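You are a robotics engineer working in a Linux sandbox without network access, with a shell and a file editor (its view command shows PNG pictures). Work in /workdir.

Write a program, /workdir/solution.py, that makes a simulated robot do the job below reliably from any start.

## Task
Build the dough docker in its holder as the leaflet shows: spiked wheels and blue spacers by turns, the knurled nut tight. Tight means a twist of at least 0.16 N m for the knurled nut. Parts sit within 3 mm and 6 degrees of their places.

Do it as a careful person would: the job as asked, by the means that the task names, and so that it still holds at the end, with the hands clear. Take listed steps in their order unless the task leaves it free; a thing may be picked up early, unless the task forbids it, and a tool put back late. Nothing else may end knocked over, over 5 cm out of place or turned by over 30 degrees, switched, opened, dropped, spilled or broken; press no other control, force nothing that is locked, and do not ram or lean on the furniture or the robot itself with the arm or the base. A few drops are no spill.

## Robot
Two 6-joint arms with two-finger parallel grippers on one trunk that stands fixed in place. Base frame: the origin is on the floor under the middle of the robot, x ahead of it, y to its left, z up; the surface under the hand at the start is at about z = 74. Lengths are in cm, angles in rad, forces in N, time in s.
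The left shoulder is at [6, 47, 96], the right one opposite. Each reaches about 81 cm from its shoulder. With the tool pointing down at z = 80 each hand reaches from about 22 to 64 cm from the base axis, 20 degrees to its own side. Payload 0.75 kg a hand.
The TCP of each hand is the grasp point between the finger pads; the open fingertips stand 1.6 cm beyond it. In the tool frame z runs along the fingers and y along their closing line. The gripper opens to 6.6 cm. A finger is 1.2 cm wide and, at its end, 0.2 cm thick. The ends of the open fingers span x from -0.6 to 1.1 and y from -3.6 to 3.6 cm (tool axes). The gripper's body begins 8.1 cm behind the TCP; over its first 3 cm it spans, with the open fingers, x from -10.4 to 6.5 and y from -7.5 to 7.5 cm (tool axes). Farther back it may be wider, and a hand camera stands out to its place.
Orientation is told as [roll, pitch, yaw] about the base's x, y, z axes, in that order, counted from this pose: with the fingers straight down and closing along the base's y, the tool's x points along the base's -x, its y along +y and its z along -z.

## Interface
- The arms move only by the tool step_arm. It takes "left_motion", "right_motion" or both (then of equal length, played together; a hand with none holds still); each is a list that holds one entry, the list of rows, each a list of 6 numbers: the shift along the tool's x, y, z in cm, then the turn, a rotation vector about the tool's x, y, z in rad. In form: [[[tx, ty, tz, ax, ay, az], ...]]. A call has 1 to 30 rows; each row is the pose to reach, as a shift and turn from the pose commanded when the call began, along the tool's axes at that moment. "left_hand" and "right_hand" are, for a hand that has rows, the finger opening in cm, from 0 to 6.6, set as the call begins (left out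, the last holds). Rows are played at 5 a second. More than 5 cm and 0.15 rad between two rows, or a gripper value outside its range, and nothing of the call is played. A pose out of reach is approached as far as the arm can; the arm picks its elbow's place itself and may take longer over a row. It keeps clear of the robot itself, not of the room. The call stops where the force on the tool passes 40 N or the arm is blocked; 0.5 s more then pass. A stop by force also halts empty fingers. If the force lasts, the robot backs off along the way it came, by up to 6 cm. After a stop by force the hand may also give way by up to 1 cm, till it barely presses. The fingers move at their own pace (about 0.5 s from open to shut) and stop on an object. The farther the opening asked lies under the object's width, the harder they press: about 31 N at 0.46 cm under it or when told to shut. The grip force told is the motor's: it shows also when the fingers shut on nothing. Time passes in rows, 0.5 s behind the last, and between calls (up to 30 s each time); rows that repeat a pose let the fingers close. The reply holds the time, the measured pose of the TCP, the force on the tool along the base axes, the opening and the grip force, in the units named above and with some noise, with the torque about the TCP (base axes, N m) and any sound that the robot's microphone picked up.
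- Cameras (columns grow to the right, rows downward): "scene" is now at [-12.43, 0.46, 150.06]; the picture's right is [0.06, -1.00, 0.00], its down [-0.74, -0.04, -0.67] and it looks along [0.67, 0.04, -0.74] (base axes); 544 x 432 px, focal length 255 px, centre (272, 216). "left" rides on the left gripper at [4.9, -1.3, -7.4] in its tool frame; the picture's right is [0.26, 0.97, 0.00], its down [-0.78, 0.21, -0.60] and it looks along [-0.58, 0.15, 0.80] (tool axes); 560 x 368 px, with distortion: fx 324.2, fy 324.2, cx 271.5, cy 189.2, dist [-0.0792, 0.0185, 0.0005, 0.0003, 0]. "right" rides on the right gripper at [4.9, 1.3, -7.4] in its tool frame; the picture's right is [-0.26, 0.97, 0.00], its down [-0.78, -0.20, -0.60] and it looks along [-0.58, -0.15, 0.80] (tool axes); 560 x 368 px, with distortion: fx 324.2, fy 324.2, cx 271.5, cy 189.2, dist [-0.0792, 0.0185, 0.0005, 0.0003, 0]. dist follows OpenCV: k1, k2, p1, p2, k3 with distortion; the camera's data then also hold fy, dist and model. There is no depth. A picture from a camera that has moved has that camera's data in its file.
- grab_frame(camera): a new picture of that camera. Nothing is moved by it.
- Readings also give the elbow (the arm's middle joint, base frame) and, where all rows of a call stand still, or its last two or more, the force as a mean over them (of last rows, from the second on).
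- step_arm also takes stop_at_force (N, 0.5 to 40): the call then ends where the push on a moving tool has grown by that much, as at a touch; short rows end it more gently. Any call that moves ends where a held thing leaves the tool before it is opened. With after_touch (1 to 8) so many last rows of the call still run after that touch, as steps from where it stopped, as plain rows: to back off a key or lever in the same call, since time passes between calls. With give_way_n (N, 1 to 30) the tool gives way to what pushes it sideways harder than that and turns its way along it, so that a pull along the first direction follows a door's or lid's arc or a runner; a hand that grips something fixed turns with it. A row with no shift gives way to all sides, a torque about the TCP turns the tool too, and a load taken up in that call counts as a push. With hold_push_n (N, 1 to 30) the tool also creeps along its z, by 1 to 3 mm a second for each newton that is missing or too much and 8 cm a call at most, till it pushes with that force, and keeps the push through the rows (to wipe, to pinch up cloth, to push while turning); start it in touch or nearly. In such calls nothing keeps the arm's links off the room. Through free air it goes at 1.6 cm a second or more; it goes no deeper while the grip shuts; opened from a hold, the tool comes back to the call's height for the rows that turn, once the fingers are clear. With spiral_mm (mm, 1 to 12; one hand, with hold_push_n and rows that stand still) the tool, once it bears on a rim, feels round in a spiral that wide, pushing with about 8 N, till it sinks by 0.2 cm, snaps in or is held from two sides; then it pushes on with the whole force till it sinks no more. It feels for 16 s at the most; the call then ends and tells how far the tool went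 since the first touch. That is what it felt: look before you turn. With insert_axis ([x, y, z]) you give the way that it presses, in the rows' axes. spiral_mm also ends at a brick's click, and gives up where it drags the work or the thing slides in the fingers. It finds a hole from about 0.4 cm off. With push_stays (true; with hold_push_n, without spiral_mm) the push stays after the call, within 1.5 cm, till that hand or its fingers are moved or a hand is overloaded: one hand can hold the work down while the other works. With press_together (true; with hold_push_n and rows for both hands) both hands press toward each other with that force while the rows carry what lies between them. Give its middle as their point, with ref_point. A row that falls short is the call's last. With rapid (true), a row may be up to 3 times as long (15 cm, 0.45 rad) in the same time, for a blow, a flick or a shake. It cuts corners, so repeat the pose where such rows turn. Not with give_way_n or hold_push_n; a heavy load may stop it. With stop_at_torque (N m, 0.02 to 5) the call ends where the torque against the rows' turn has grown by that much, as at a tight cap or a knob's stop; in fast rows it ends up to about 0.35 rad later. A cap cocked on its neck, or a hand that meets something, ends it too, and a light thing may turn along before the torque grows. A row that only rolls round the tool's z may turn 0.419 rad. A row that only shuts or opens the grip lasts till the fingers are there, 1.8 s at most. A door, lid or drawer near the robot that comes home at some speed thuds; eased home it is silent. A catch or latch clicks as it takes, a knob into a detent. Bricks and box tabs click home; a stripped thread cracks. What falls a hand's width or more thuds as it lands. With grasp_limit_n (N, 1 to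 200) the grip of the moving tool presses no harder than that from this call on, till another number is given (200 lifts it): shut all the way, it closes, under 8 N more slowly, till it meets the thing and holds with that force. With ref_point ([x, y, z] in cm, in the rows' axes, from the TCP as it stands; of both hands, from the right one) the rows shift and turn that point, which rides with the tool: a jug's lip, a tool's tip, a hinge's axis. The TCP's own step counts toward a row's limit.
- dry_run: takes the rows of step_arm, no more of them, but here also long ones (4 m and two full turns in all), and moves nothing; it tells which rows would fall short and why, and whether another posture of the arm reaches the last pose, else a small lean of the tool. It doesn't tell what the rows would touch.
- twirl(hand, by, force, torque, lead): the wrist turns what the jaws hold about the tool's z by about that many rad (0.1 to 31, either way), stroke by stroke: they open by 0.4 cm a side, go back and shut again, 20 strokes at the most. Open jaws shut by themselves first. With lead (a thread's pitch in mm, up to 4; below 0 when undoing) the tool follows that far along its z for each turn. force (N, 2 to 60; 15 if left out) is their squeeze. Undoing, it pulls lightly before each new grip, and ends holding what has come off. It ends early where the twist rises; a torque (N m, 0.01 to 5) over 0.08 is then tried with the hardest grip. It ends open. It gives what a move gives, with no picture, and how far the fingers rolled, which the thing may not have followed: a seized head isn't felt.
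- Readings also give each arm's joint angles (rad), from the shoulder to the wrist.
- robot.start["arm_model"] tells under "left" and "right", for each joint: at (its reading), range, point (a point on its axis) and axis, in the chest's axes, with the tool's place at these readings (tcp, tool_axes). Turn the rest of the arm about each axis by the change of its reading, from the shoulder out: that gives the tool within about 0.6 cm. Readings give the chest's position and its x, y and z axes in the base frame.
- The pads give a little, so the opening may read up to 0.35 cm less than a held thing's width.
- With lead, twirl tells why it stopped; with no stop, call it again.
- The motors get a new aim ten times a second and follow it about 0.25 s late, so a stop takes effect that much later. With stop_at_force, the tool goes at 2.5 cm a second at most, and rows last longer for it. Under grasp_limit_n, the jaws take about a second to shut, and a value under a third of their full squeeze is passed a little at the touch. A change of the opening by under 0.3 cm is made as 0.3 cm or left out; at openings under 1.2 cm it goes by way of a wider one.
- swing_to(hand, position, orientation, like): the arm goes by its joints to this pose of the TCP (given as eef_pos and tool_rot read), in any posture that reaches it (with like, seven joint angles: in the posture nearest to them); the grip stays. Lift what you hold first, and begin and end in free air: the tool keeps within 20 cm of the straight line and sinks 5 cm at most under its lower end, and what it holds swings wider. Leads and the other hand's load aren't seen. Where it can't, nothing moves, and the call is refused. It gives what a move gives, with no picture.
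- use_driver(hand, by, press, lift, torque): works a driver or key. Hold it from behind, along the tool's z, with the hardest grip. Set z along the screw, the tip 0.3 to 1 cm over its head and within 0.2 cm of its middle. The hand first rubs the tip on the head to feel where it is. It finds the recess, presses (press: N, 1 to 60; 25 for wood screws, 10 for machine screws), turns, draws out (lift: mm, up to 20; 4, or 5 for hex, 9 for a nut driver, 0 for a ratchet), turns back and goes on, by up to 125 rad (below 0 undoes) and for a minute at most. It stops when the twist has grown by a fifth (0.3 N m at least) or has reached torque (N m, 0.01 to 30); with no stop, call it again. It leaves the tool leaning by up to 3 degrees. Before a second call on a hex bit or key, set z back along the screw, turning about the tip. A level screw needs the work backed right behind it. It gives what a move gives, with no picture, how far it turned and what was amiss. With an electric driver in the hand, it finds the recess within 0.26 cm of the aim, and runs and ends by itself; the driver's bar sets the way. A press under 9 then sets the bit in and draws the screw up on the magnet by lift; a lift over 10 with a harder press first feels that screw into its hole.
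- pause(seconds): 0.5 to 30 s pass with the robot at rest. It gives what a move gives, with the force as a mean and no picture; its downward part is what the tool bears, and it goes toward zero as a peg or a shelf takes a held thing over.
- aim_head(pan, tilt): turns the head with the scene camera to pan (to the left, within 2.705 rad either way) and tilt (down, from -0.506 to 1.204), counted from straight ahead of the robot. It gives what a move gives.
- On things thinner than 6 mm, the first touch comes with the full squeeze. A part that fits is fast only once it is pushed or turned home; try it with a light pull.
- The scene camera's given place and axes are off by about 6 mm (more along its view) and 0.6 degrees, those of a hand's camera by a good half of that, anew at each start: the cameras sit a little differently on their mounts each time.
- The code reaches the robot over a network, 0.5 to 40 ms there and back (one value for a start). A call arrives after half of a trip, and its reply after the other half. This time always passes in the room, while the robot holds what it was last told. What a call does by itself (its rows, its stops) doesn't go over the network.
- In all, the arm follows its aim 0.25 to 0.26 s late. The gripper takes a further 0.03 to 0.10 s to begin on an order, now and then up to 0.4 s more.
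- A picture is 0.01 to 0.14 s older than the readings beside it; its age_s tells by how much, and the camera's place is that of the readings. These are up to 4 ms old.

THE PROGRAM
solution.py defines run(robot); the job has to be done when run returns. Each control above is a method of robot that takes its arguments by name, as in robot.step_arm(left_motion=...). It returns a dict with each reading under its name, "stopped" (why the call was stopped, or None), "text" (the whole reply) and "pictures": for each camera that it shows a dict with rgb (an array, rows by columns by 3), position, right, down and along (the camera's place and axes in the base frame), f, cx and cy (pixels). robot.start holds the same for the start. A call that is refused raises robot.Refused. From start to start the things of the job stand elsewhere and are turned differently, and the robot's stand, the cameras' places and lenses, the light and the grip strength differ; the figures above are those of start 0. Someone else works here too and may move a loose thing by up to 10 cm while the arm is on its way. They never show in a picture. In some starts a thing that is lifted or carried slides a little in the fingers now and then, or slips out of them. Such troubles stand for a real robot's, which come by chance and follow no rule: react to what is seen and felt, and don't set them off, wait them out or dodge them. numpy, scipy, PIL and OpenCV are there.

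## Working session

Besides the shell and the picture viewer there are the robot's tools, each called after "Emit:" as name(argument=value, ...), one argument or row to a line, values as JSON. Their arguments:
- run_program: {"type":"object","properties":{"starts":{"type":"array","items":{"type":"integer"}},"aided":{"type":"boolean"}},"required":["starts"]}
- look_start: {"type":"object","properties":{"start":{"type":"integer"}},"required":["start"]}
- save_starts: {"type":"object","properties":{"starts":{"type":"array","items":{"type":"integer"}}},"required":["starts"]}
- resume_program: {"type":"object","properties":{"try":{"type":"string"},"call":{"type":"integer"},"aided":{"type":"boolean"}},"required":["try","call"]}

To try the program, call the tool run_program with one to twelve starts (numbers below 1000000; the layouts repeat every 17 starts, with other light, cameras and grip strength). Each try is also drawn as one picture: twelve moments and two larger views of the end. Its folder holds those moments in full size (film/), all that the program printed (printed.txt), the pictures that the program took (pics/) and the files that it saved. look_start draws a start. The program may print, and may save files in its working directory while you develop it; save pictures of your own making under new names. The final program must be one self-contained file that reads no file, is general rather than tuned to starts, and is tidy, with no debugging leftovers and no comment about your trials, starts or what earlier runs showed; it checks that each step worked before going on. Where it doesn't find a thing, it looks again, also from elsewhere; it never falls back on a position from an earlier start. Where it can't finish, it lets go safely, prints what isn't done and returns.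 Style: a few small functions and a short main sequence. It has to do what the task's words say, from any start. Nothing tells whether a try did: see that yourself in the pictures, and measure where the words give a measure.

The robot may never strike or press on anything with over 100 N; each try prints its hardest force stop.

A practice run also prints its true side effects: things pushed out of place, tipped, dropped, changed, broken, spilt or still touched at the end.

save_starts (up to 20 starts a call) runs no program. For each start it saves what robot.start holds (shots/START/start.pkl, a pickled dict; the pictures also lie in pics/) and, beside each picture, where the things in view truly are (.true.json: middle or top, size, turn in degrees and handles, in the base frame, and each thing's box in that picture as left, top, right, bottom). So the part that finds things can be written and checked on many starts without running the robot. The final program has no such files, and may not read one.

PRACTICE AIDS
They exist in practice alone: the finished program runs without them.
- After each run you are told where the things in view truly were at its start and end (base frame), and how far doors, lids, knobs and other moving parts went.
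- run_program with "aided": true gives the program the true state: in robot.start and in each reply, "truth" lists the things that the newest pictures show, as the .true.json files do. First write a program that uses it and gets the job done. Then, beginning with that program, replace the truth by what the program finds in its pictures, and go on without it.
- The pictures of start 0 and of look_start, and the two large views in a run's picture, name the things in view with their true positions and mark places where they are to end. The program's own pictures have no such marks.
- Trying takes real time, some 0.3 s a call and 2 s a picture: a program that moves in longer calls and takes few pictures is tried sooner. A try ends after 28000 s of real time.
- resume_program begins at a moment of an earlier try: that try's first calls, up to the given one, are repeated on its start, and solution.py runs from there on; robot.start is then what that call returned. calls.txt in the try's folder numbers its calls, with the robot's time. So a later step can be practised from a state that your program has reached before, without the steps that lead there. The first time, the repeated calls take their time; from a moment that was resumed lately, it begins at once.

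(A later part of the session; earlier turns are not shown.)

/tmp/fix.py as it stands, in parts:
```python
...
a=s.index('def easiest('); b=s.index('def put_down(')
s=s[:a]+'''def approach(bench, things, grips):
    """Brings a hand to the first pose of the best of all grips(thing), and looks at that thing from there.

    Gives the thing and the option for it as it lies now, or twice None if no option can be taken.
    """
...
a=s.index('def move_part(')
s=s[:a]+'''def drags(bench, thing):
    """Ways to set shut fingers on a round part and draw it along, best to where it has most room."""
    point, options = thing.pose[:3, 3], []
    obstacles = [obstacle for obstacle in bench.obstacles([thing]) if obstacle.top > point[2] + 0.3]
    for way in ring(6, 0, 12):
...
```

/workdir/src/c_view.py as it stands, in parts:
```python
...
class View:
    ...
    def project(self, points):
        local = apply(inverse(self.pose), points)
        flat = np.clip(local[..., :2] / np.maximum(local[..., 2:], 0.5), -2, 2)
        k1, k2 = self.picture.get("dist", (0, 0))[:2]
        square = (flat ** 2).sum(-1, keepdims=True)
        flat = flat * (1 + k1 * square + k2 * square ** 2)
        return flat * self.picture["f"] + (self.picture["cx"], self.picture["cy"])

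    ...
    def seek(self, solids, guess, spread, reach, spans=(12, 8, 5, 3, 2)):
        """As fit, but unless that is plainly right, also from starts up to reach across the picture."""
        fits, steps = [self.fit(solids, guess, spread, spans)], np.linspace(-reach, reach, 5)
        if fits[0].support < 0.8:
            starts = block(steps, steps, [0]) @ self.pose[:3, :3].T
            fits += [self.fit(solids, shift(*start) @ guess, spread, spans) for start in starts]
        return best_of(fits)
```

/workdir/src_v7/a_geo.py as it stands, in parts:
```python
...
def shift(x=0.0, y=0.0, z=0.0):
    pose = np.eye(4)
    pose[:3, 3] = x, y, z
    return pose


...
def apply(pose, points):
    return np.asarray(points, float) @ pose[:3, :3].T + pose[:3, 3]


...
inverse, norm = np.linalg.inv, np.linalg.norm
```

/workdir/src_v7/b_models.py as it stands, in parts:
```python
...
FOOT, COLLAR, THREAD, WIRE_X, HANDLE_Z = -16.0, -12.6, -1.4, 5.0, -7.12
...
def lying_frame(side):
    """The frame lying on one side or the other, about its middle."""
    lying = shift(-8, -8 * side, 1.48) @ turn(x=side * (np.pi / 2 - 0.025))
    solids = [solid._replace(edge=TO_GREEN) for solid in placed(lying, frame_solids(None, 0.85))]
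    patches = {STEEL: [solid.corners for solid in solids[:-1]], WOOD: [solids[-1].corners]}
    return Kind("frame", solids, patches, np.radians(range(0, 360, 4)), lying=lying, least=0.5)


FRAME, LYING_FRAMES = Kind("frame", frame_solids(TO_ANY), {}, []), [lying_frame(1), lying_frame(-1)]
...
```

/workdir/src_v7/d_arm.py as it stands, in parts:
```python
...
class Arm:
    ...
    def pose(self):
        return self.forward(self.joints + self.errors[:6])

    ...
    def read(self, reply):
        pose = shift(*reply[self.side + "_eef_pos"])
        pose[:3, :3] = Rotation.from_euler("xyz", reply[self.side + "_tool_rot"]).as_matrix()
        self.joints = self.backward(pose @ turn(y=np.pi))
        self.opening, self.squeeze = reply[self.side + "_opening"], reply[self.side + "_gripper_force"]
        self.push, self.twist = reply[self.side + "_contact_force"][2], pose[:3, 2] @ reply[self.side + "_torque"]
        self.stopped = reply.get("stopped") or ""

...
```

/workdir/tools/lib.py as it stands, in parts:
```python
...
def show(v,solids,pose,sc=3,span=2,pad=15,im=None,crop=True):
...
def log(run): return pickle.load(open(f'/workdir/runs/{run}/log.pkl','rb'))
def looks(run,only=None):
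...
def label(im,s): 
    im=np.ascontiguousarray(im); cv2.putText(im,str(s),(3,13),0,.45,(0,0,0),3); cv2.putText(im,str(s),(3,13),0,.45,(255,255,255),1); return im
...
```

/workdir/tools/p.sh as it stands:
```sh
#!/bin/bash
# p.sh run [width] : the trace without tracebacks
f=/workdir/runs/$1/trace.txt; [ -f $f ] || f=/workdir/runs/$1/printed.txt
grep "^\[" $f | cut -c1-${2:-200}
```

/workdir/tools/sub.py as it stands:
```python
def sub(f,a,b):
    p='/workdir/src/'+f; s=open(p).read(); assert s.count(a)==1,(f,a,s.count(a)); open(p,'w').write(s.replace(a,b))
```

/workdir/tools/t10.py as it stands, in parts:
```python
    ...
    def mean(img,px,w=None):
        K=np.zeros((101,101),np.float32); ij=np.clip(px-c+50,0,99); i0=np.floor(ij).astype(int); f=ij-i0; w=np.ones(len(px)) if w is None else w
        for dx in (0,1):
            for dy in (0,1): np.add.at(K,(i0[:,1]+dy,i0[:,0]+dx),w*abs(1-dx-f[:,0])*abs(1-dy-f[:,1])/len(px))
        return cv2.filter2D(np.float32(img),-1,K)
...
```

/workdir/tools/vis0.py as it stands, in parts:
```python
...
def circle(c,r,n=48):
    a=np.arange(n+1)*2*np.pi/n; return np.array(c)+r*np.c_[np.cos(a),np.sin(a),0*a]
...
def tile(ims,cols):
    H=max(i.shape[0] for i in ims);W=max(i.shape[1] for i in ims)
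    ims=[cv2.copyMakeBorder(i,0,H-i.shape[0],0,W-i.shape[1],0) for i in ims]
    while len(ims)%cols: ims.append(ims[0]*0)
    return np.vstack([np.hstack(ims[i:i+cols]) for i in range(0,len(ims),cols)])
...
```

View /workdir/v/a.png

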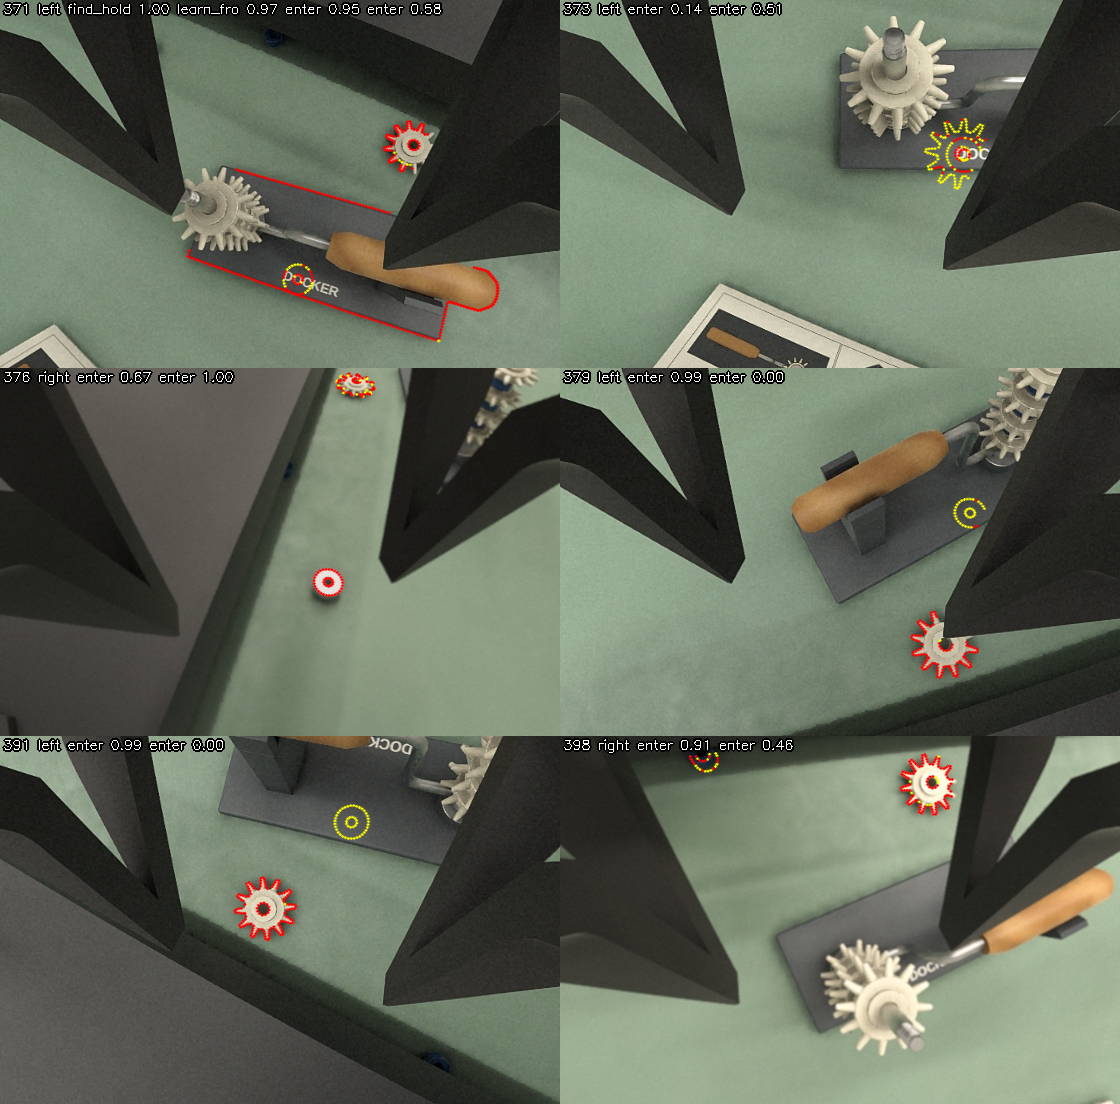

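View /workdir/runs/051_start137/film.png

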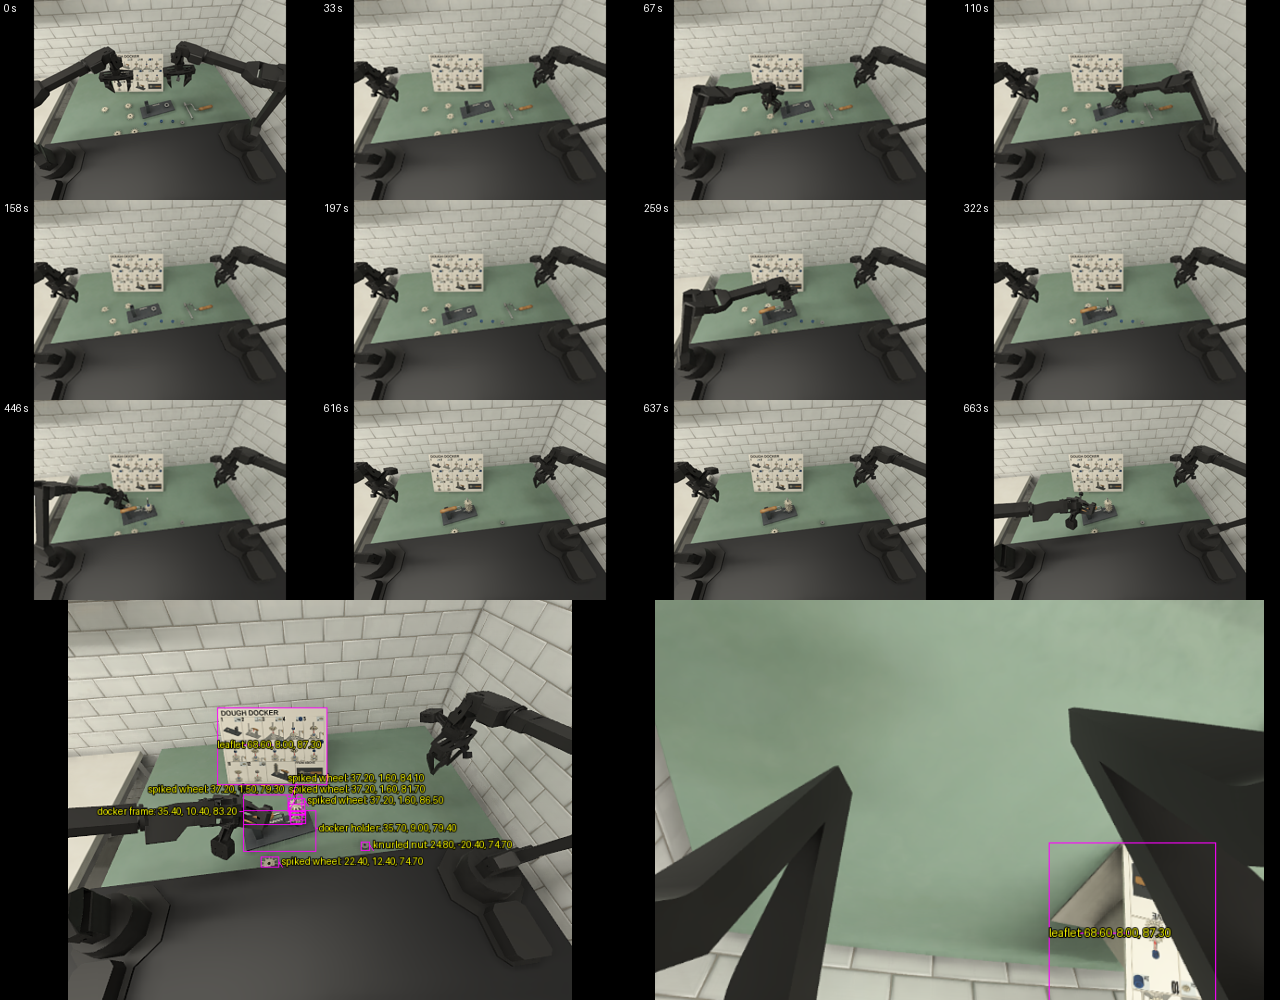

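```bash
cd /workdir; cat > tools/t64.py <<'E'
exec(open('/workdir/tools/lib.py').read())
run='051_start137'; ns=[367,371,376,379,391,393,400,412]
V=looks(run,ns); ims=[]
for n,v in V.items():
    im=v.picture['rgb'][:,:,::-1].astype(np.float32); im=np.uint8(np.clip(255*(im/120)**0.7,0,255)).copy()
    for x,z,c in ((17.0,76,(0,0,255)),(17.0,78,(0,255,0)),(17.0,80,(255,0,0)),(17.0,84,(0,255,255))):
        P=np.c_[np.full(60,x),np.linspace(-40,40,60),np.full(60,z)]
        ok=apply(inverse(v.pose),P)[:,2]>3
        for p in v.project(P[ok]): cv2.circle(im,tuple(map(int,p)),1,c,-1)
    ims.append(label(im[::-1,::-1],f'{n} {v.pose[:3,3]}'))
cv2.imwrite('/workdir/v/a.png',tile(ims,2))
E
python3 tools/t64.py
```

```text
(no output)
```

View /workdir/v/a.png

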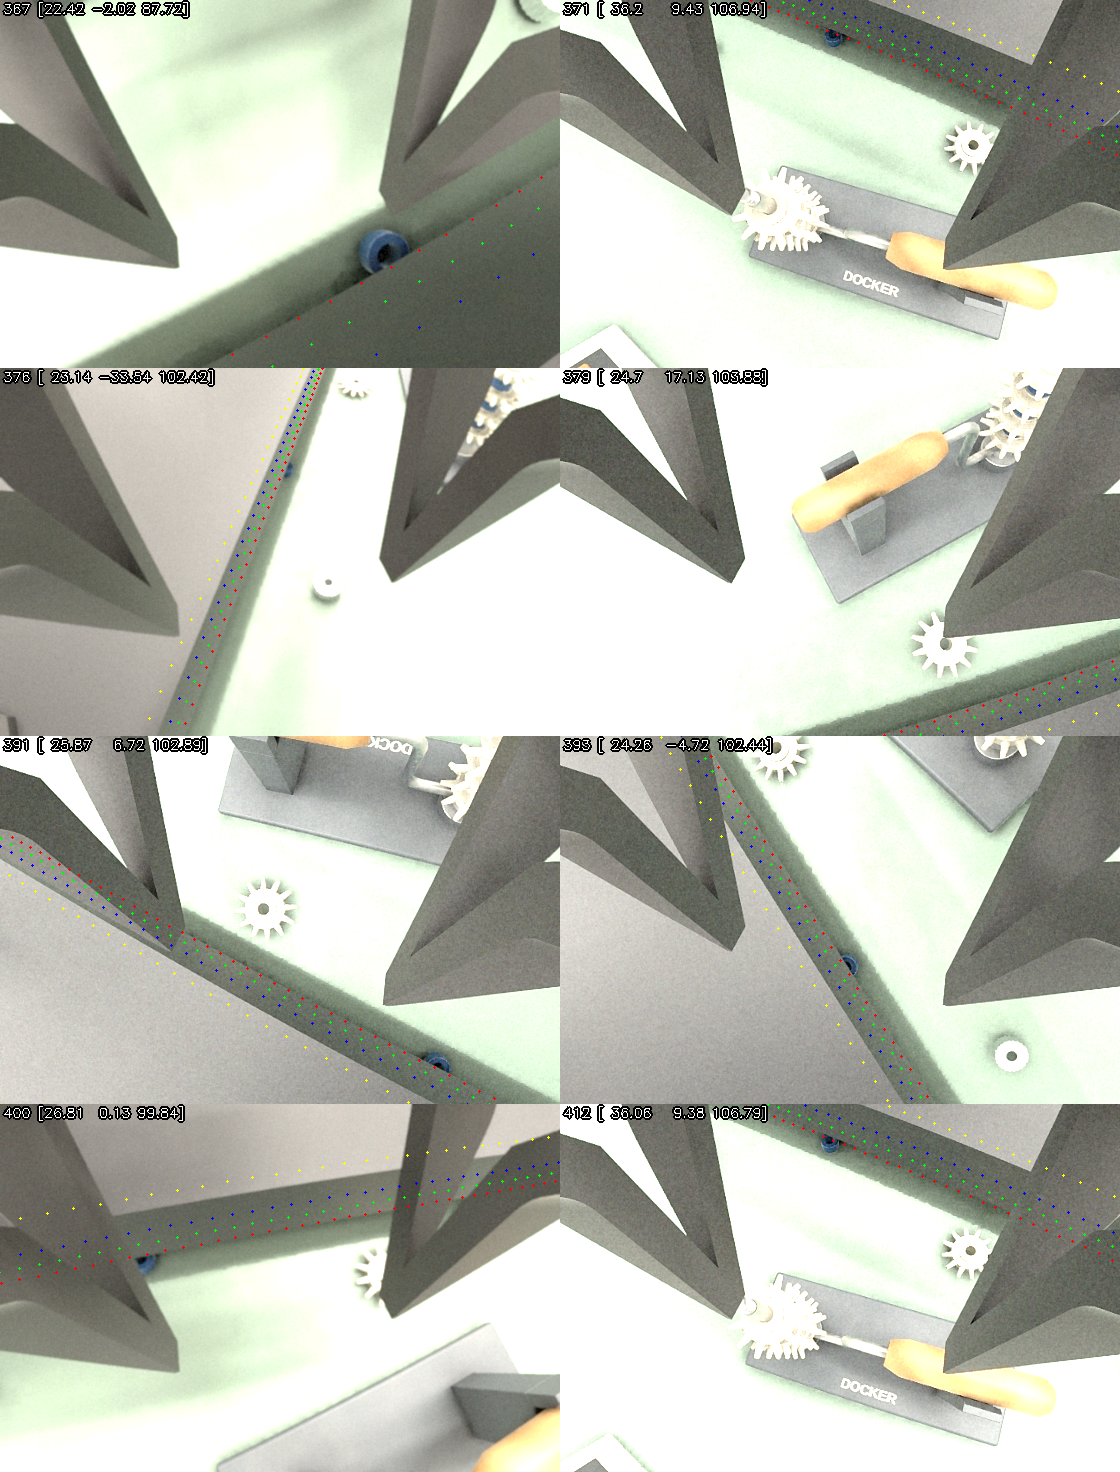

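```bash
cd /workdir; for r in 120 160 149; do echo == $r; sh tools/p.sh 051_start$r 230 | grep -n "SETBACK\|find_tip\|hand_over\|shut_on" | head -24; done
```

```text
== 120
15:[32 74s]   shut_on 5.6 5.33 28.9
21:[53 106s]   shut_on 3.6 3.52 30.1
29:[71 145s]   shut_on 3.6 3.49 30.1
38:[92 184s]   shut_on 2.6 2.5 29.3
39:[98 194s]   find_tip [ 32.94  10.86 102.61] off [-0.99  1.68 -0.07] score 0.26
41:[107 206s] SETBACK the fingers did not get hold @ attempt>set_frame>hand_over>take>shut_on
47:[119 237s]   find_tip [ 34.81   8.35 102.75] off [ 1.64 -0.84  0.1 ] score 0.22
48:[119 237s] SETBACK the axle's tip is not where it should be @ attempt>set_frame>hand_over>sight_tip
58:[143 281s]   shut_on 2.6 2.48 29.7
59:[149 295s]   find_tip [ 34.55  10.51 101.13] off [ 0.86  1.39 -1.36] score 0.23
60:[149 295s] SETBACK the axle's tip is not where it should be @ attempt>set_frame>hand_over>sight_tip
66:[162 330s]   find_tip [ 40.55  11.5  101.97] off [0.16 1.98 0.21] score 0.23
67:[162 330s] SETBACK the axle's tip is not where it should be @ attempt>set_frame>hand_over>sight_tip
78:[188 378s]   shut_on 2.6 2.48 29.6
79:[194 388s]   find_tip [34.27  8.27 97.36] off [ 0.6  -0.77 -0.27] score 0.53
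81:[202 397s]   shut_on 1.0 0.93 21.8
82:[205 401s]   hand_over 0.17 [26.57  3.42 89.37] ([26.9, 4.1, 89.1], -147.0, 6)
83:[205 401s] == mark hand_over
91:[233 442s]   find_tip [37.21  1.91 91.15] off [-0.01  0.06 -0.05] score 0.72
95:[243 457s]   shut_on 5.6 5.34 29.3
96:[248 464s]   find_tip [37.2   1.9  91.17] off [-0.02  0.05 -0.03] score 0.79
108:[273 497s]   shut_on 2.0 1.88 29.1
109:[278 504s]   find_tip [37.34  1.87 90.94] off [ 0.12  0.02 -0.26] score 0.67
121:[303 536s]   shut_on 5.6 5.33 29.5
== 160
15:[30 69s]   shut_on 2.6 2.41 32.0
16:[36 83s]   find_tip [ 35.67   7.54 102.76] off [ 1.33 -1.35 -0.47] score 0.23
17:[36 83s] SETBACK the axle's tip is not where it should be @ attempt>set_frame>hand_over>sight_tip
23:[47 110s]   find_tip [40.39  8.37 97.12] off [ 0.56 -1.43 -0.33] score 0.2
24:[47 110s] SETBACK the axle's tip is not where it should be @ attempt>set_frame>hand_over>sight_tip
34:[70 151s]   shut_on 2.6 2.41 32.7
35:[76 165s]   find_tip [ 41.84   5.81 104.27] off [ 1.03 -3.28  0.07] score 0.29
37:[85 177s] SETBACK the fingers did not get hold @ attempt>set_frame>hand_over>take>shut_on
43:[96 205s]   find_tip [ 33.51   8.31 102.59] off [ 0.9  -1.25 -0.77] score 0.25
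45:[105 217s] SETBACK the fingers did not get hold @ attempt>set_frame>hand_over>take>shut_on
53:[121 248s] SETBACK the frame is not where it was @ attempt>set_frame>pick>approach>measure
61:[135 276s]   shut_on 2.6 2.5 32.3
62:[141 288s]   find_tip [34.09  8.83 97.7 ] off [ 0.18  0.01 -0.1 ] score 0.69
64:[148 296s]   shut_on 1.0 0.94 25.4
65:[151 300s]   hand_over 0.22 [25.4   6.14 89.69] ([25.8, 6.1, 89.6], -164.0, 2)
66:[151 300s] == mark hand_over
71:[171 345s]   find_tip [44.61  6.82 91.07] off [-0.1  -0.   -0.13] score 0.79
75:[181 362s]   shut_on 5.6 5.34 24.9
76:[186 368s]   find_tip [44.73  6.85 91.  ] off [ 0.01  0.03 -0.2 ] score 0.74
88:[210 397s]   shut_on 2.0 1.85 33.3
89:[215 403s]   find_tip [44.7   6.87 91.  ] off [-0.01  0.05 -0.2 ] score 0.75
101:[239 431s]   shut_on 5.6 5.37 26.1
102:[244 436s]   find_tip [44.71  6.85 91.02] off [-0.01  0.03 -0.18] score 0.71
112:[260 454s] SETBACK the spacer is not where it was @ attempt>thread_part>fetch>pick>approach>measure
== 149
15:[38 79s]   shut_on 5.6 5.36 19.5
21:[58 110s]   shut_on 5.6 5.4 18.8
27:[77 143s]   shut_on 3.6 3.57 24.3
35:[96 179s]   shut_on 2.6 2.43 22.9
36:[102 190s]   find_tip [ 34.6   12.45 102.36] off [ 0.73  3.45 -0.63] score 0.16
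37:[102 190s] SETBACK the axle's tip is not where it should be @ attempt>set_frame>hand_over>sight_tip
43:[114 222s]   find_tip [ 34.34  10.23 101.46] off [ 1.68  0.72 -1.12] score 0.12
44:[114 222s] SETBACK the axle's tip is not where it should be @ attempt>set_frame>hand_over>sight_tip
55:[140 270s]   shut_on 2.6 2.43 18.8
56:[146 279s]   find_tip [33.04  8.95 98.25] off [-0.1  -0.29  0.29] score 0.68
58:[153 287s]   shut_on 1.0 0.95 18.3
59:[156 292s]   hand_over 0.18 [25.35  4.01 90.29] ([25.9, 4.6, 90.2], -148.0, 1)
60:[156 292s] == mark hand_over
65:[174 319s]   find_tip [34.43 -2.05 91.05] off [-0.09 -0.09 -0.15] score 0.73
69:[184 332s]   shut_on 5.6 5.36 14.3
70:[189 338s]   find_tip [34.4  -2.03 91.1 ] off [-0.12 -0.08 -0.1 ] score 0.74
82:[213 370s]   shut_on 2.0 1.79 18.2
83:[218 377s]   find_tip [34.48 -1.98 90.83] off [-0.03 -0.03 -0.37] score 0.74
95:[243 407s]   shut_on 5.6 5.36 14.5
96:[248 416s]   find_tip [34.41 -2.04 91.09] off [-0.1  -0.08 -0.11] score 0.76
108:[272 445s]   shut_on 2.0 1.86 19.1
109:[277 450s]   find_tip [34.36 -1.95 91.07] off [-0.16  0.   -0.13] score 0.59
121:[301 485s]   shut_on 5.6 5.36 14.4
122:[306 492s]   find_tip [34.37 -2.02 90.99] off [-0.15 -0.06 -0.21] score 0.69
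```

```bash
cd /workdir; sh tools/p.sh 051_start52 220 | sed -n '/seat_nut/,$p' | cut -c1-220 | head -90
```

```text
[573 910s] == mark seat_nut
[578 919s]   sight_nut {2: 0.93} [36.2   1.83 90.3 ] ([36.2, 1.7, 91.3], 140.0, 0) ([34.9, 10.6, 83.2], 98.0, 0)
[582 923s]   sight_nut {2: 0.91} [36.14  1.88 90.38] ([36.2, 1.7, 91.3], 140.0, 0) ([34.9, 10.6, 83.2], 98.0, 0)
[582 923s]   way_upright 0.07 0.06
[585 927s]   sight_nut {2: 0.91} [36.14  1.96 90.65] ([36.2, 1.7, 91.3], 140.0, 0) ([34.9, 10.6, 83.2], 98.0, 0)
[585 927s]   way_upright 0.06 0.04
[587 929s]   settle True [-0.09  0.06  0.03]
[588 932s]   shut_on 2.7 2.58 22.6
[589 940s]   stroke True 0.03 2.84 [36.16  1.87 92.52] [-0.9, 1.6, 4.3] 2.58
[592 945s]   sight_nut {2: 0.76} [36.17  1.99 90.54] ([36.2, 1.8, 91.1], 176.0, 0) ([34.9, 10.6, 83.2], 98.0, 0)
[592 945s]   way_upright 0.04 0.01
[596 949s]   settle True [-0.01 -0.02  0.13]
[597 952s]   shut_on 2.7 2.58 22.4
[598 958s]   stroke True 0.08 2.85 [36.24  1.96 92.53] [1.7, -2.6, 5.8] 2.58
[601 963s]   sight_nut {2: 0.82} [36.07  2.03 90.34] ([36.2, 1.8, 91.0], -150.0, 0) ([34.9, 10.6, 83.2], 98.0, 0)
[601 963s]   way_upright 0.12 0.09
[601 963s]   settle True [ 0.16 -0.03 -0.01]
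[602 966s]   shut_on 2.7 2.55 22.1
[603 973s]   stroke True 0.03 2.86 [36.24  2.13 92.28] [-1.0, 0.7, 0.5] 2.52
[606 978s]   sight_nut {2: 0.86} [36.11  2.13 90.19] ([36.2, 1.8, 90.9], -114.0, 0) ([34.9, 10.7, 83.2], 98.0, 0)
[606 978s]   way_upright 0.07 0.01
[606 978s]   settle True [ 0.16 -0.03 -0.  ]
[607 981s]   shut_on 2.7 2.55 22.3
[608 987s]   stroke True 0.05 2.85 [36.24  2.19 92.2 ] [-0.2, 2.2, 0.7] 2.55
[611 992s]   sight_nut {2: 0.83} [36.05  2.14 90.15] ([36.2, 1.8, 90.8], -82.0, 0) ([34.9, 10.7, 83.2], 98.0, 0)
[611 992s]   way_upright 0.13 0.07
[613 994s]   settle True [-0.05  0.04 -0.1 ]
[614 997s]   shut_on 2.7 2.55 23.1
[615 1006s]   stroke True 0.02 2.85 [35.87  2.28 92.35] [2.8, -2.8, -0.7] 2.55
[619 1013s] SETBACK the nut is not to be seen on the axle @ attempt>fit_nut>screw_down>sight_nut
[621 1017s]   locate_holder [35.18  9.5 ] 98.6 true ([35.1, 9.2, 79.4], 99.0, 0)
[623 1022s]   learn_from_holder True {13: 0.85}
[623 1022s]   calibrate left [35.11  9.66] 98.6 true ([35.1, 9.2, 79.4], 99.0, 0)
[673 1111s]   search True {'nut': 1}
[675 1115s] SETBACK the nut is not where it was @ attempt>fit_nut>seat>seat_nut>fetch>pick>approach>measure
[677 1123s]   locate_holder [35.17  9.56] 98.6 true ([35.1, 9.2, 79.4], 99.0, 0)
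[679 1128s]   learn_from_holder True {13: 0.83}
[679 1128s]   calibrate left [35.08  9.69] 98.5 true ([35.1, 9.2, 79.4], 99.0, 0)
[729 1211s]   search True {'nut': 1}
[731 1216s] SETBACK the nut is not where it was @ attempt>fit_nut>seat>seat_nut>fetch>pick>approach>measure
[733 1222s]   locate_holder [35.11  9.61] 98.8 true ([35.1, 9.2, 79.4], 99.0, 0)
[735 1227s]   learn_from_holder True {13: 0.9}
[735 1227s]   calibrate left [35.08  9.73] 98.6 true ([35.1, 9.2, 79.4], 99.0, 0)
[761 1267s]   search True {'nut': 1}
[763 1272s] SETBACK the nut is not where it was @ attempt>fit_nut>seat>seat_nut>fetch>pick>approach>measure
[765 1279s]   locate_holder [35.1   9.66] 98.6 true ([35.1, 9.2, 79.4], 99.0, 0)
[767 1284s]   learn_from_holder True {13: 0.84}
[767 1284s]   calibrate left [35.03  9.71] 98.6 true ([35.1, 9.2, 79.4], 99.0, 0)
[795 1330s]   search True {'nut': 1}
[797 1334s] SETBACK the nut is not where it was @ attempt>fit_nut>seat>seat_nut>fetch>pick>approach>measure
[799 1342s]   locate_holder [35.09  9.68] 98.6 true ([35.1, 9.2, 79.4], 99.0, 0)
[801 1346s]   learn_from_holder True {13: 0.81}
[801 1346s]   calibrate left [35.01  9.86] 98.5 true ([35.1, 9.2, 79.4], 99.0, 0)
[907 1542s]   search True {'nut': 1}
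[910 1551s] SETBACK the nut is not where it was @ attempt>fit_nut>seat>seat_nut>fetch>pick>approach>measure
[912 1559s]   locate_holder [35.04  9.75] 98.6 true ([35.1, 9.2, 79.4], 99.0, 0)
[914 1564s]   learn_from_holder True {13: 0.86}
[914 1564s]   calibrate left [34.99  9.76] 98.6 true ([35.1, 9.2, 79.4], 99.0, 0)
[968 1650s]   search True {'nut': 1}
[970 1654s] SETBACK the nut is not where it was @ attempt>fit_nut>seat>seat_nut>fetch>pick>approach>measure
[970 1654s] end; real 2351 cpu 174
```

```bash
cd /workdir; cat > tools/t65.py <<'E'
# t65.py run:n ... : the two pictures of a tip sighting, with the true tip
import sys
exec(open('/workdir/tools/lib.py').read())
ims=[]
for a in sys.argv[1:]:
    run,n=a.split(':'); n=int(n)
    L=[e[1] for e in log(run) if e[0]=='look' and e[1]<=n][-2:]
    for k,v in looks(run,L).items():
        im=v.picture['rgb'][:,:,::-1].copy()
        fr=[t for t in v.truth if 'frame' in t['name']]
        print(run,k,v.side,v.pose[:3,3],[(t['centre'],t['yaw'],t['tilt']) for t in fr])
        ims.append(label(im[::-1,::-1],f'{run[4:]} {k} {v.side}'))
cv2.imwrite('/workdir/v/a.png',tile(ims,2))
E
python3 tools/t65.py 051_start120:98 051_start160:36 051_start149:102 051_start149:146
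```

```text
051_start120 96 left [ 34.83   6.62 116.38] [([38.8, 1.3, 96.6], -60.0, 177)]
051_start120 98 left [ 30.79  11.5  115.72] [([38.8, 1.3, 96.6], -60.0, 177)]
051_start160 34 left [ 35.45  14.47 116.64] [([34.4, -0.4, 97.1], -90.0, 178)]
051_start160 36 left [ 36.36   4.91 116.64] [([34.4, -0.4, 97.1], -90.0, 178)]
051_start149 100 left [ 34.58   5.6  116.46] [([38.9, 1.4, 97.1], -59.0, 177)]
051_start149 102 left [ 31.17  11.01 116.39] [([38.9, 1.5, 97.2], -59.0, 177)]
051_start149 144 left [ 27.26   6.73 110.71] [([25.8, 4.5, 90.3], -148.0, 1)]
051_start149 146 left [ 35.55  12.85 110.98] [([25.8, 4.5, 90.4], -148.0, 1)]
```

View /workdir/v/a.png

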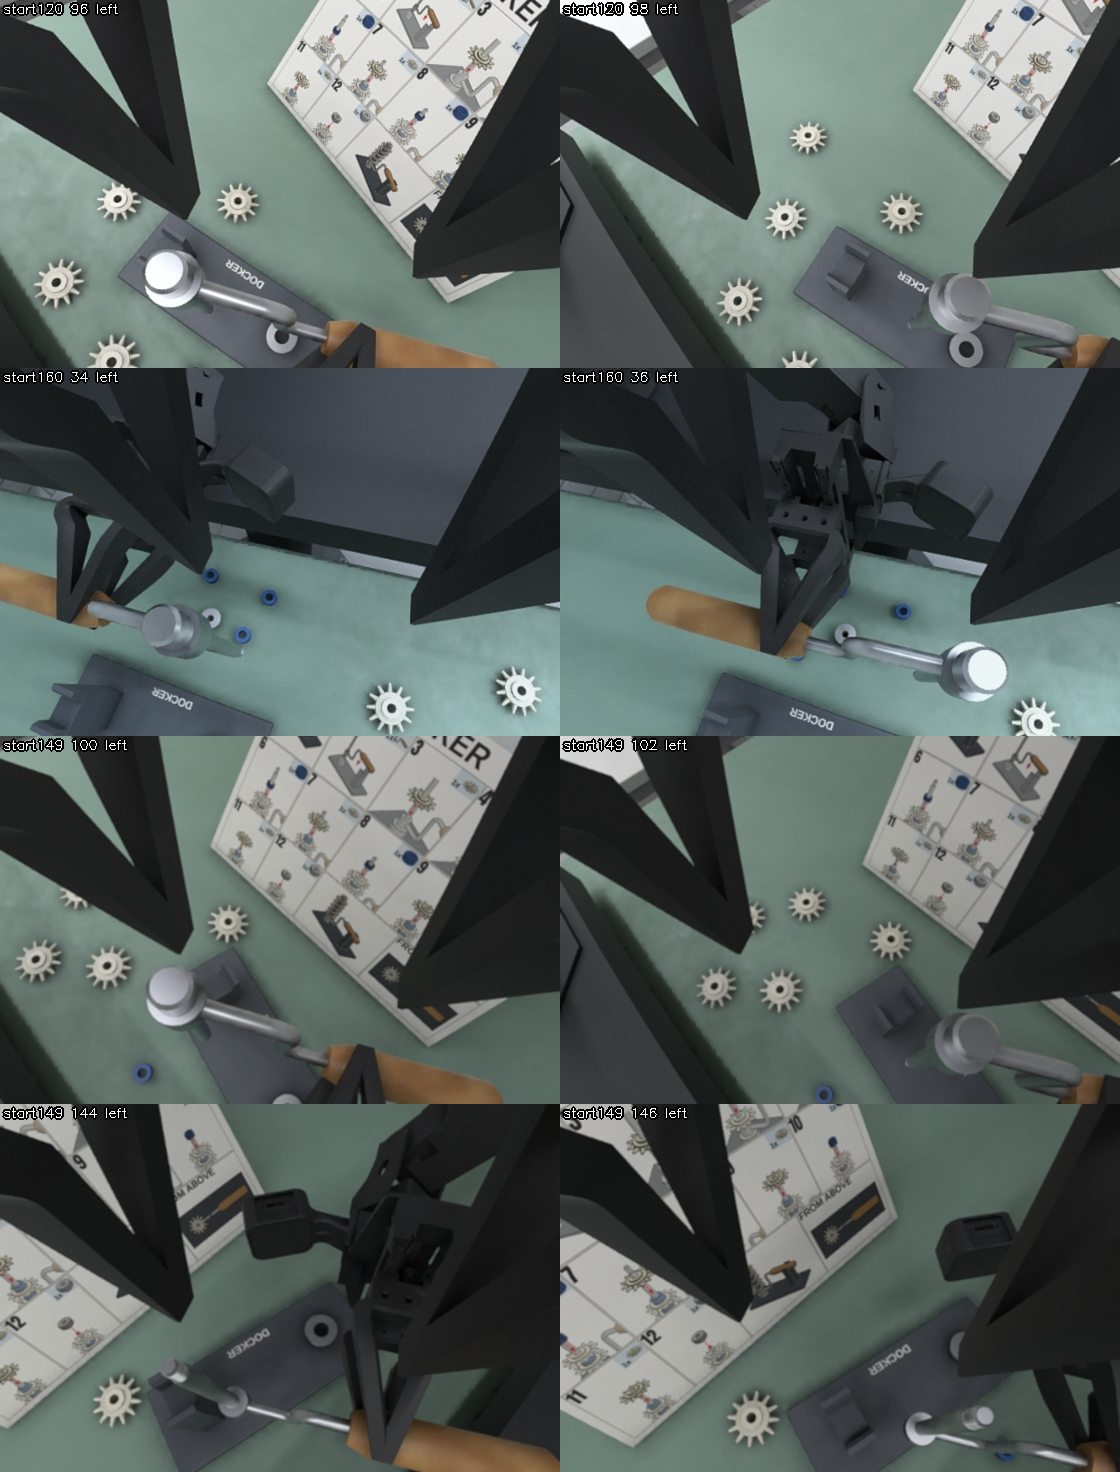

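```bash
cd /workdir; for r in 120 160 149; do echo == $r; sh tools/p.sh 051_start$r 230 | grep "measure.*frame"; done; python3 - <<'E'
exec(open('/workdir/tools/lib.py').read())
import subprocess
ims=[]
for run,ns in (('051_start120',[84,135,180]),('051_start160',[22,62,127]),('051_start149',[88,132])):
    L=log(run); looksn=[e[1] for e in L if e[0]=='look']
    print(run,[n for n in looksn if n<200])
E
```

```text
== 120
[82 170s]   measure right lean 0.24 frame 1 {8: 0.68, 2: 0.43} [ 32.79 -35.29  73.91] moved 1.6 true ([34.9, -36.1, 75.3], -81.0, 88)
[84 173s]   measure right lean 0.25 frame 1 {8: 0.71, 2: 0.48} [ 32.85 -35.35  73.9 ] moved 0.0 true ([34.9, -36.1, 75.3], -81.0, 88)
[136 271s]   measure right lean 0.26 frame 1 {8: 0.58, 2: 0.18, 14: 0.13} [ 36.08 -40.79  73.93] moved 0.0 true ([35.3, -42.7, 75.3], -178.0, 88)
[179 365s]   measure right lean 0.25 frame 0 {8: 0.67, 2: 0.2, 14: 0.1} [ 35.53 -42.77  73.95] moved 0.0 true ([34.7, -43.1, 75.3], -179.0, 88)
[181 368s]   measure right lean 0.24 frame 0 {8: 0.68, 2: 0.25, 14: 0.08} [ 35.56 -42.79  73.92] moved 0.0 true ([34.7, -43.1, 75.3], -179.0, 88)
== 160
[23 59s]   measure right lean -0.03 frame 1 {8: 0.55, 2: 0.5, 14: 0.32} [ 34.23 -28.19  73.88] moved 0.0 true ([35.9, -29.6, 75.3], -98.0, 88)
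[63 140s]   measure right lean 0.0 frame 1 {8: 0.57, 2: 0.2, 14: 0.29} [ 38.97 -40.9   73.93] moved 0.0 true ([40.1, -42.8, 75.3], -119.0, 88)
[127 265s]   measure right lean 0.48 frame 0 {8: 0.68, 2: 0.23, 14: 0.13} [ 40.58 -42.19  73.92] moved 0.0 true ([40.2, -43.2, 75.3], -122.0, 88)
== 149
[88 167s]   measure right lean -0.02 frame 1 {8: 0.56, 2: 0.18, 14: 0.18} [ 36.95 -28.85  73.76] moved 0.0 true ([39.3, -29.7, 75.3], -96.0, 88)
[131 257s]   measure right lean -0.01 frame 0 {8: 0.59, 2: 0.29, 14: 0.12} [ 41.71 -42.38  74.08] moved 0.0 true ([41.5, -42.1, 75.3], -179.0, 88)
[133 260s]   measure right lean -0.01 frame 0 {8: 0.85, 2: 0.23, 14: 0.15} [ 41.86 -42.45  73.66] moved 0.0 true ([41.5, -42.1, 75.3], -179.0, 88)
051_start120 [3, 5, 8, 11, 13, 16, 18, 21, 24, 44, 61, 63, 80, 82, 84, 96, 98, 112, 117, 119, 125, 136, 147, 149, 155, 160, 162, 168, 179, 181, 192, 194]
051_start160 [3, 5, 8, 11, 13, 16, 19, 21, 23, 34, 36, 41, 45, 47, 52, 63, 74, 76, 90, 94, 96, 110, 121, 125, 127, 139, 141, 155, 157, 164, 169, 171, 174, 184, 186]
051_start149 [3, 5, 8, 11, 13, 16, 19, 21, 23, 25, 28, 30, 50, 70, 86, 88, 100, 102, 107, 112, 114, 120, 131, 133, 144, 146, 159, 161, 168, 172, 174, 176, 187, 189]
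```

```bash
cd /workdir; cat > tools/t66.py <<'E'
# t66.py run:n ... : lying frame fits of both sides in a picture
import sys
exec(open('/workdir/tools/lib.py').read())
ims=[]
for a in sys.argv[1:]:
    run,n=a.split(':'); n=int(n); L=log(run); v=looks(run,[n])[n]
    E=[e for e in L if e[0]=='fit' and e[1]==n and len(e[5])==8]
    for k in (0,1):
        F=[e for e in E if np.allclose(e[5][0][0],LYING_FRAMES[k].solids[0].corners)]
        im=v.picture['rgb'][:,:,::-1].copy()
        if F:
            e=max(F,key=lambda e:e[8]); v.pose=e[3]; v.hidden=np.frombuffer(zlib.decompress(e[4]),np.uint8).reshape(v.hidden.shape)
            show(v,LYING_FRAMES[k].solids,e[7],1,im=im,crop=False)
        ims.append(label(im[::-1,::-1],f'{run[4:]} {n} side {k} '+(f'{e[8]:.2f} {e[9]}' if F else '')))
cv2.imwrite('/workdir/v/a.png',tile(ims,2))
E
python3 tools/t66.py 051_start120:82 051_start120:136 051_start160:23 051_start149:88
```

```text
(no output)
```

View /workdir/v/a.png

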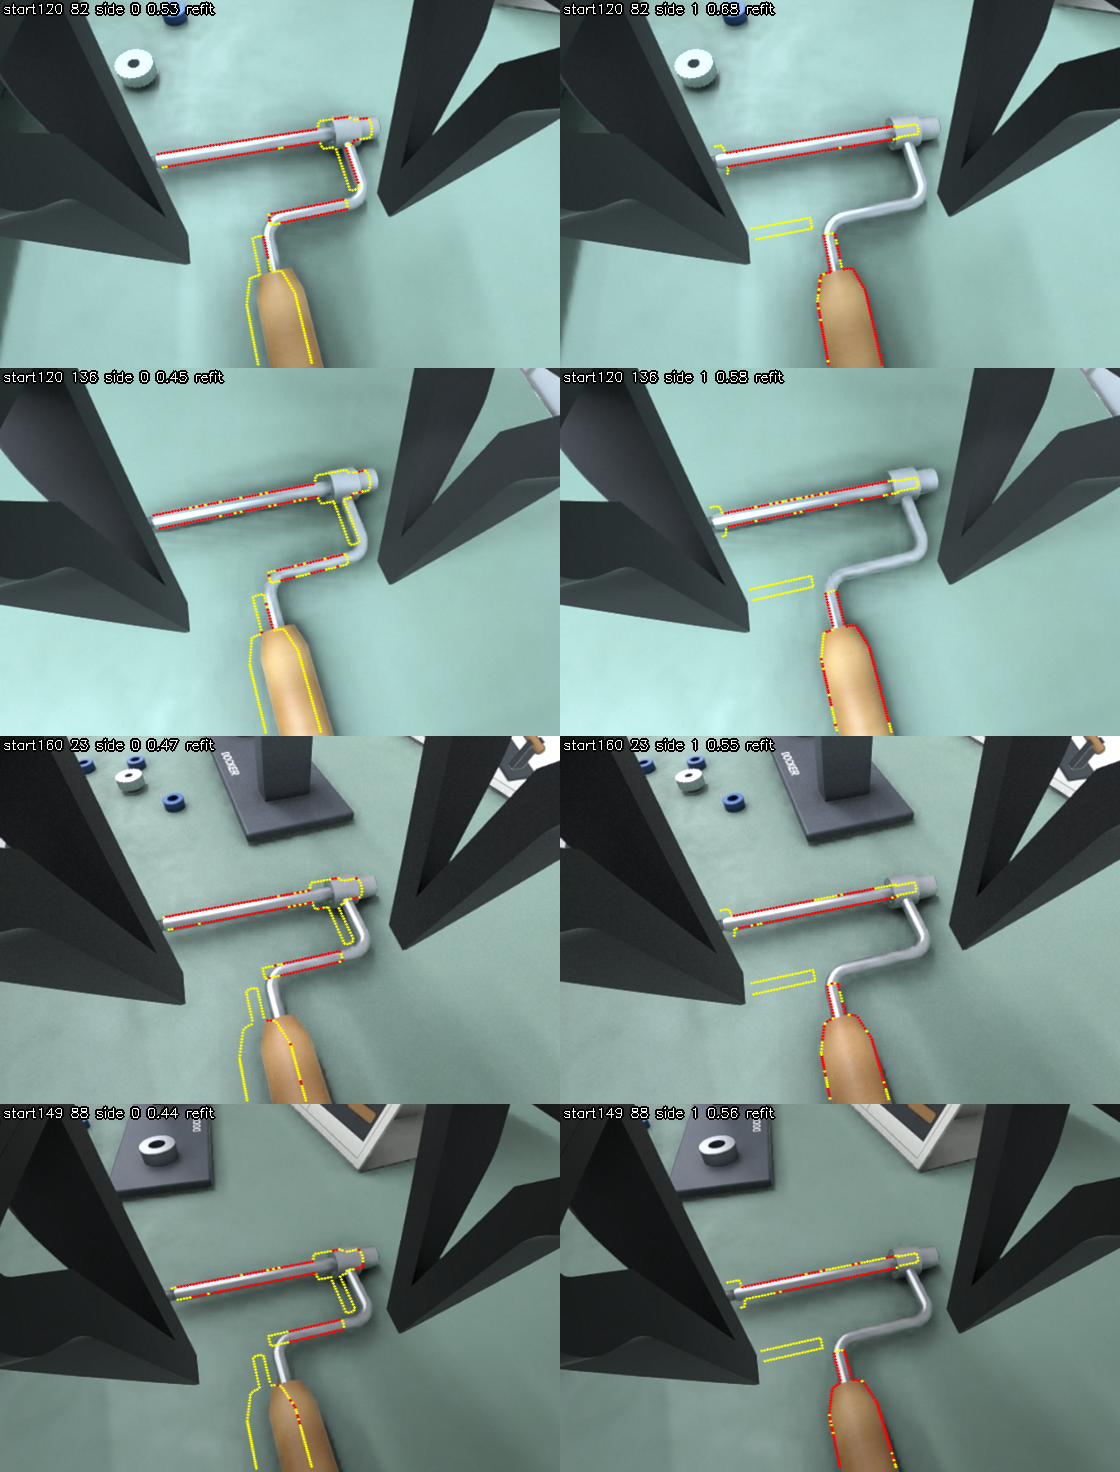

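```bash
cd /workdir; cp -r src src_v8; python3 - <<'E'
exec(open('/workdir/tools/sub.py').read())
sub('b_models.py','''    """The frame lying on one side or the other, about its middle."""
    lying = shift(-8, -8 * side, 1.48)''','''    """The frame lying on one side or the other, about the near end of its handle."""
    lying = shift(-8, HANDLE_Z * side, 1.48)''')
E
cat > tools/t67.py <<'E'
# refit of the lying frame from either side, on logged measure pictures
import sys,re
exec(open('/workdir/tools/lib.py').read())
res=[]
for d in sorted(glob.glob('/workdir/runs/0[3-9]*/log.pkl')):
    run=d.split('/')[-2]
    if int(run[:3])<int(sys.argv[1]): continue
    try: L=log(run)
    except Exception: continue
    ns=sorted({e[1] for e in L if e[0]=='fit' and e[9]=='refit' and len(e[5])==8})
    for n,v in looks(run,ns).items():
        E=[e for e in L if e[0]=='fit' and e[1]==n and e[9]=='refit' and len(e[5])==8]
        e=max(E,key=lambda e:e[8]); v.pose=e[3]
        h=apply(e[7],e[5][-1][0]).mean(0)  # the handle's middle
        out=[]
        for k in (0,1):
            p=e[7].copy(); p[:2,3]+=(h-apply(p,LYING_FRAMES[k].solids[-1].corners).mean(0))[:2]
            out.append(v.seek(LYING_FRAMES[k].solids,p,[0.6,0.6,0.2,0.005,0.005,0.1],1.0,(8,5,3,2)).support)
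        print(run,n,round(e[8],2),np.round(out,2),'<<<' if abs(out[0]-out[1])<0.12 else '',flush=True)
E
python3 tools/t67.py 40
```

```text
042_start34 62 0.7 [0.71 0.56] 
042_start35 214 0.82 [0.82 0.63] 
042_start36 31 0.83 [0.81 0.56] 
042_start36 50 0.77 [0.76 0.71] <<<
042_start37 88 0.84 [0.84 0.52] 
042_start39 78 0.83 [0.84 0.68] 
042_start39 96 0.73 [0.72 0.45] 
042_start40 162 0.82 [0.82 0.59] 
042_start40 223 0.76 [0.75 0.57] 
042_start40 284 0.8 [0.81 0.58] 
042_start40 342 0.79 [0.79 0.59] 
042_start41 23 0.78 [0.82 0.58] 
042_start45 101 0.79 [0.77 0.53] 
042_start46 131 0.79 [0.8  0.43] 
042_start49 114 0.81 [0.81 0.51] 
042_start50 91 0.8 [0.8  0.62] 
043_start34 58 0.72 [0.71 0.5 ] 
043_start35 102 0.81 [0.81 0.61] 
043_start36 31 0.83 [0.82 0.6 ] 
043_start38 84 0.71 [0.73 0.43] 
043_start39 62 0.83 [0.84 0.66] 
043_start42 86 0.8 [0.79 0.52] 
043_start43 54 0.75 [0.78 0.44] 
043_start44 132 0.79 [0.81 0.6 ] 
043_start46 124 0.82 [0.82 0.48] 
043_start5 79 0.81 [0.81 0.7 ] <<<
043_start50 104 0.77 [0.77 0.57] 
045_start40 173 0.79 [0.79 0.58] 
045_start44 155 0.79 [0.82 0.62] 
045_start51 59 0.74 [0.7  0.45] 
045_start52 81 0.84 [0.84 0.67] 
045_start53 31 0.84 [0.84 0.54] 
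045_start54 82 0.81 [0.82 0.55] 
045_start55 85 0.78 [0.79 0.54] 
045_start56 110 0.84 [0.84 0.66] 
045_start57 85 0.72 [0.73 0.5 ] 
045_start58 23 0.72 [0.72 0.42] 
045_start59 92 0.79 [0.78 0.57] 
045_start60 51 0.76 [0.78 0.49] 
051_start115 79 0.83 [0.81 0.51] 
051_start119 64 0.68 [0.69 0.53] 
051_start120 82 0.68 [0.83 0.69] 
051_start120 84 0.71 [0.86 0.72] 
051_start120 136 0.58 [0.61 0.57] <<<
051_start120 179 0.67 [0.69 0.57] <<<
051_start120 181 0.68 [0.68 0.55] 
051_start123 85 0.71 [0.71 0.5 ] 
051_start124 63 0.83 [0.84 0.71] 
051_start134 101 0.31 [0.89 0.56] 
051_start134 107 0.83 [0.82 0.69] 
051_start137 104 0.86 [0.85 0.69] 
051_start149 88 0.56 [0.82 0.6 ] 
051_start149 131 0.59 [0.81 0.55] 
051_start149 133 0.85 [0.83 0.59] 
051_start153 64 0.73 [0.75 0.57] 
051_start160 23 0.55 [0.76 0.55] 
051_start160 63 0.57 [0.76 0.57] 
051_start160 121 0.49 [0.68 0.52] 
051_start160 127 0.68 [0.68 0.58] <<<
051_start177 23 0.68 [0.68 0.42] 
051_start52 82 0.86 [0.84 0.67] 
```

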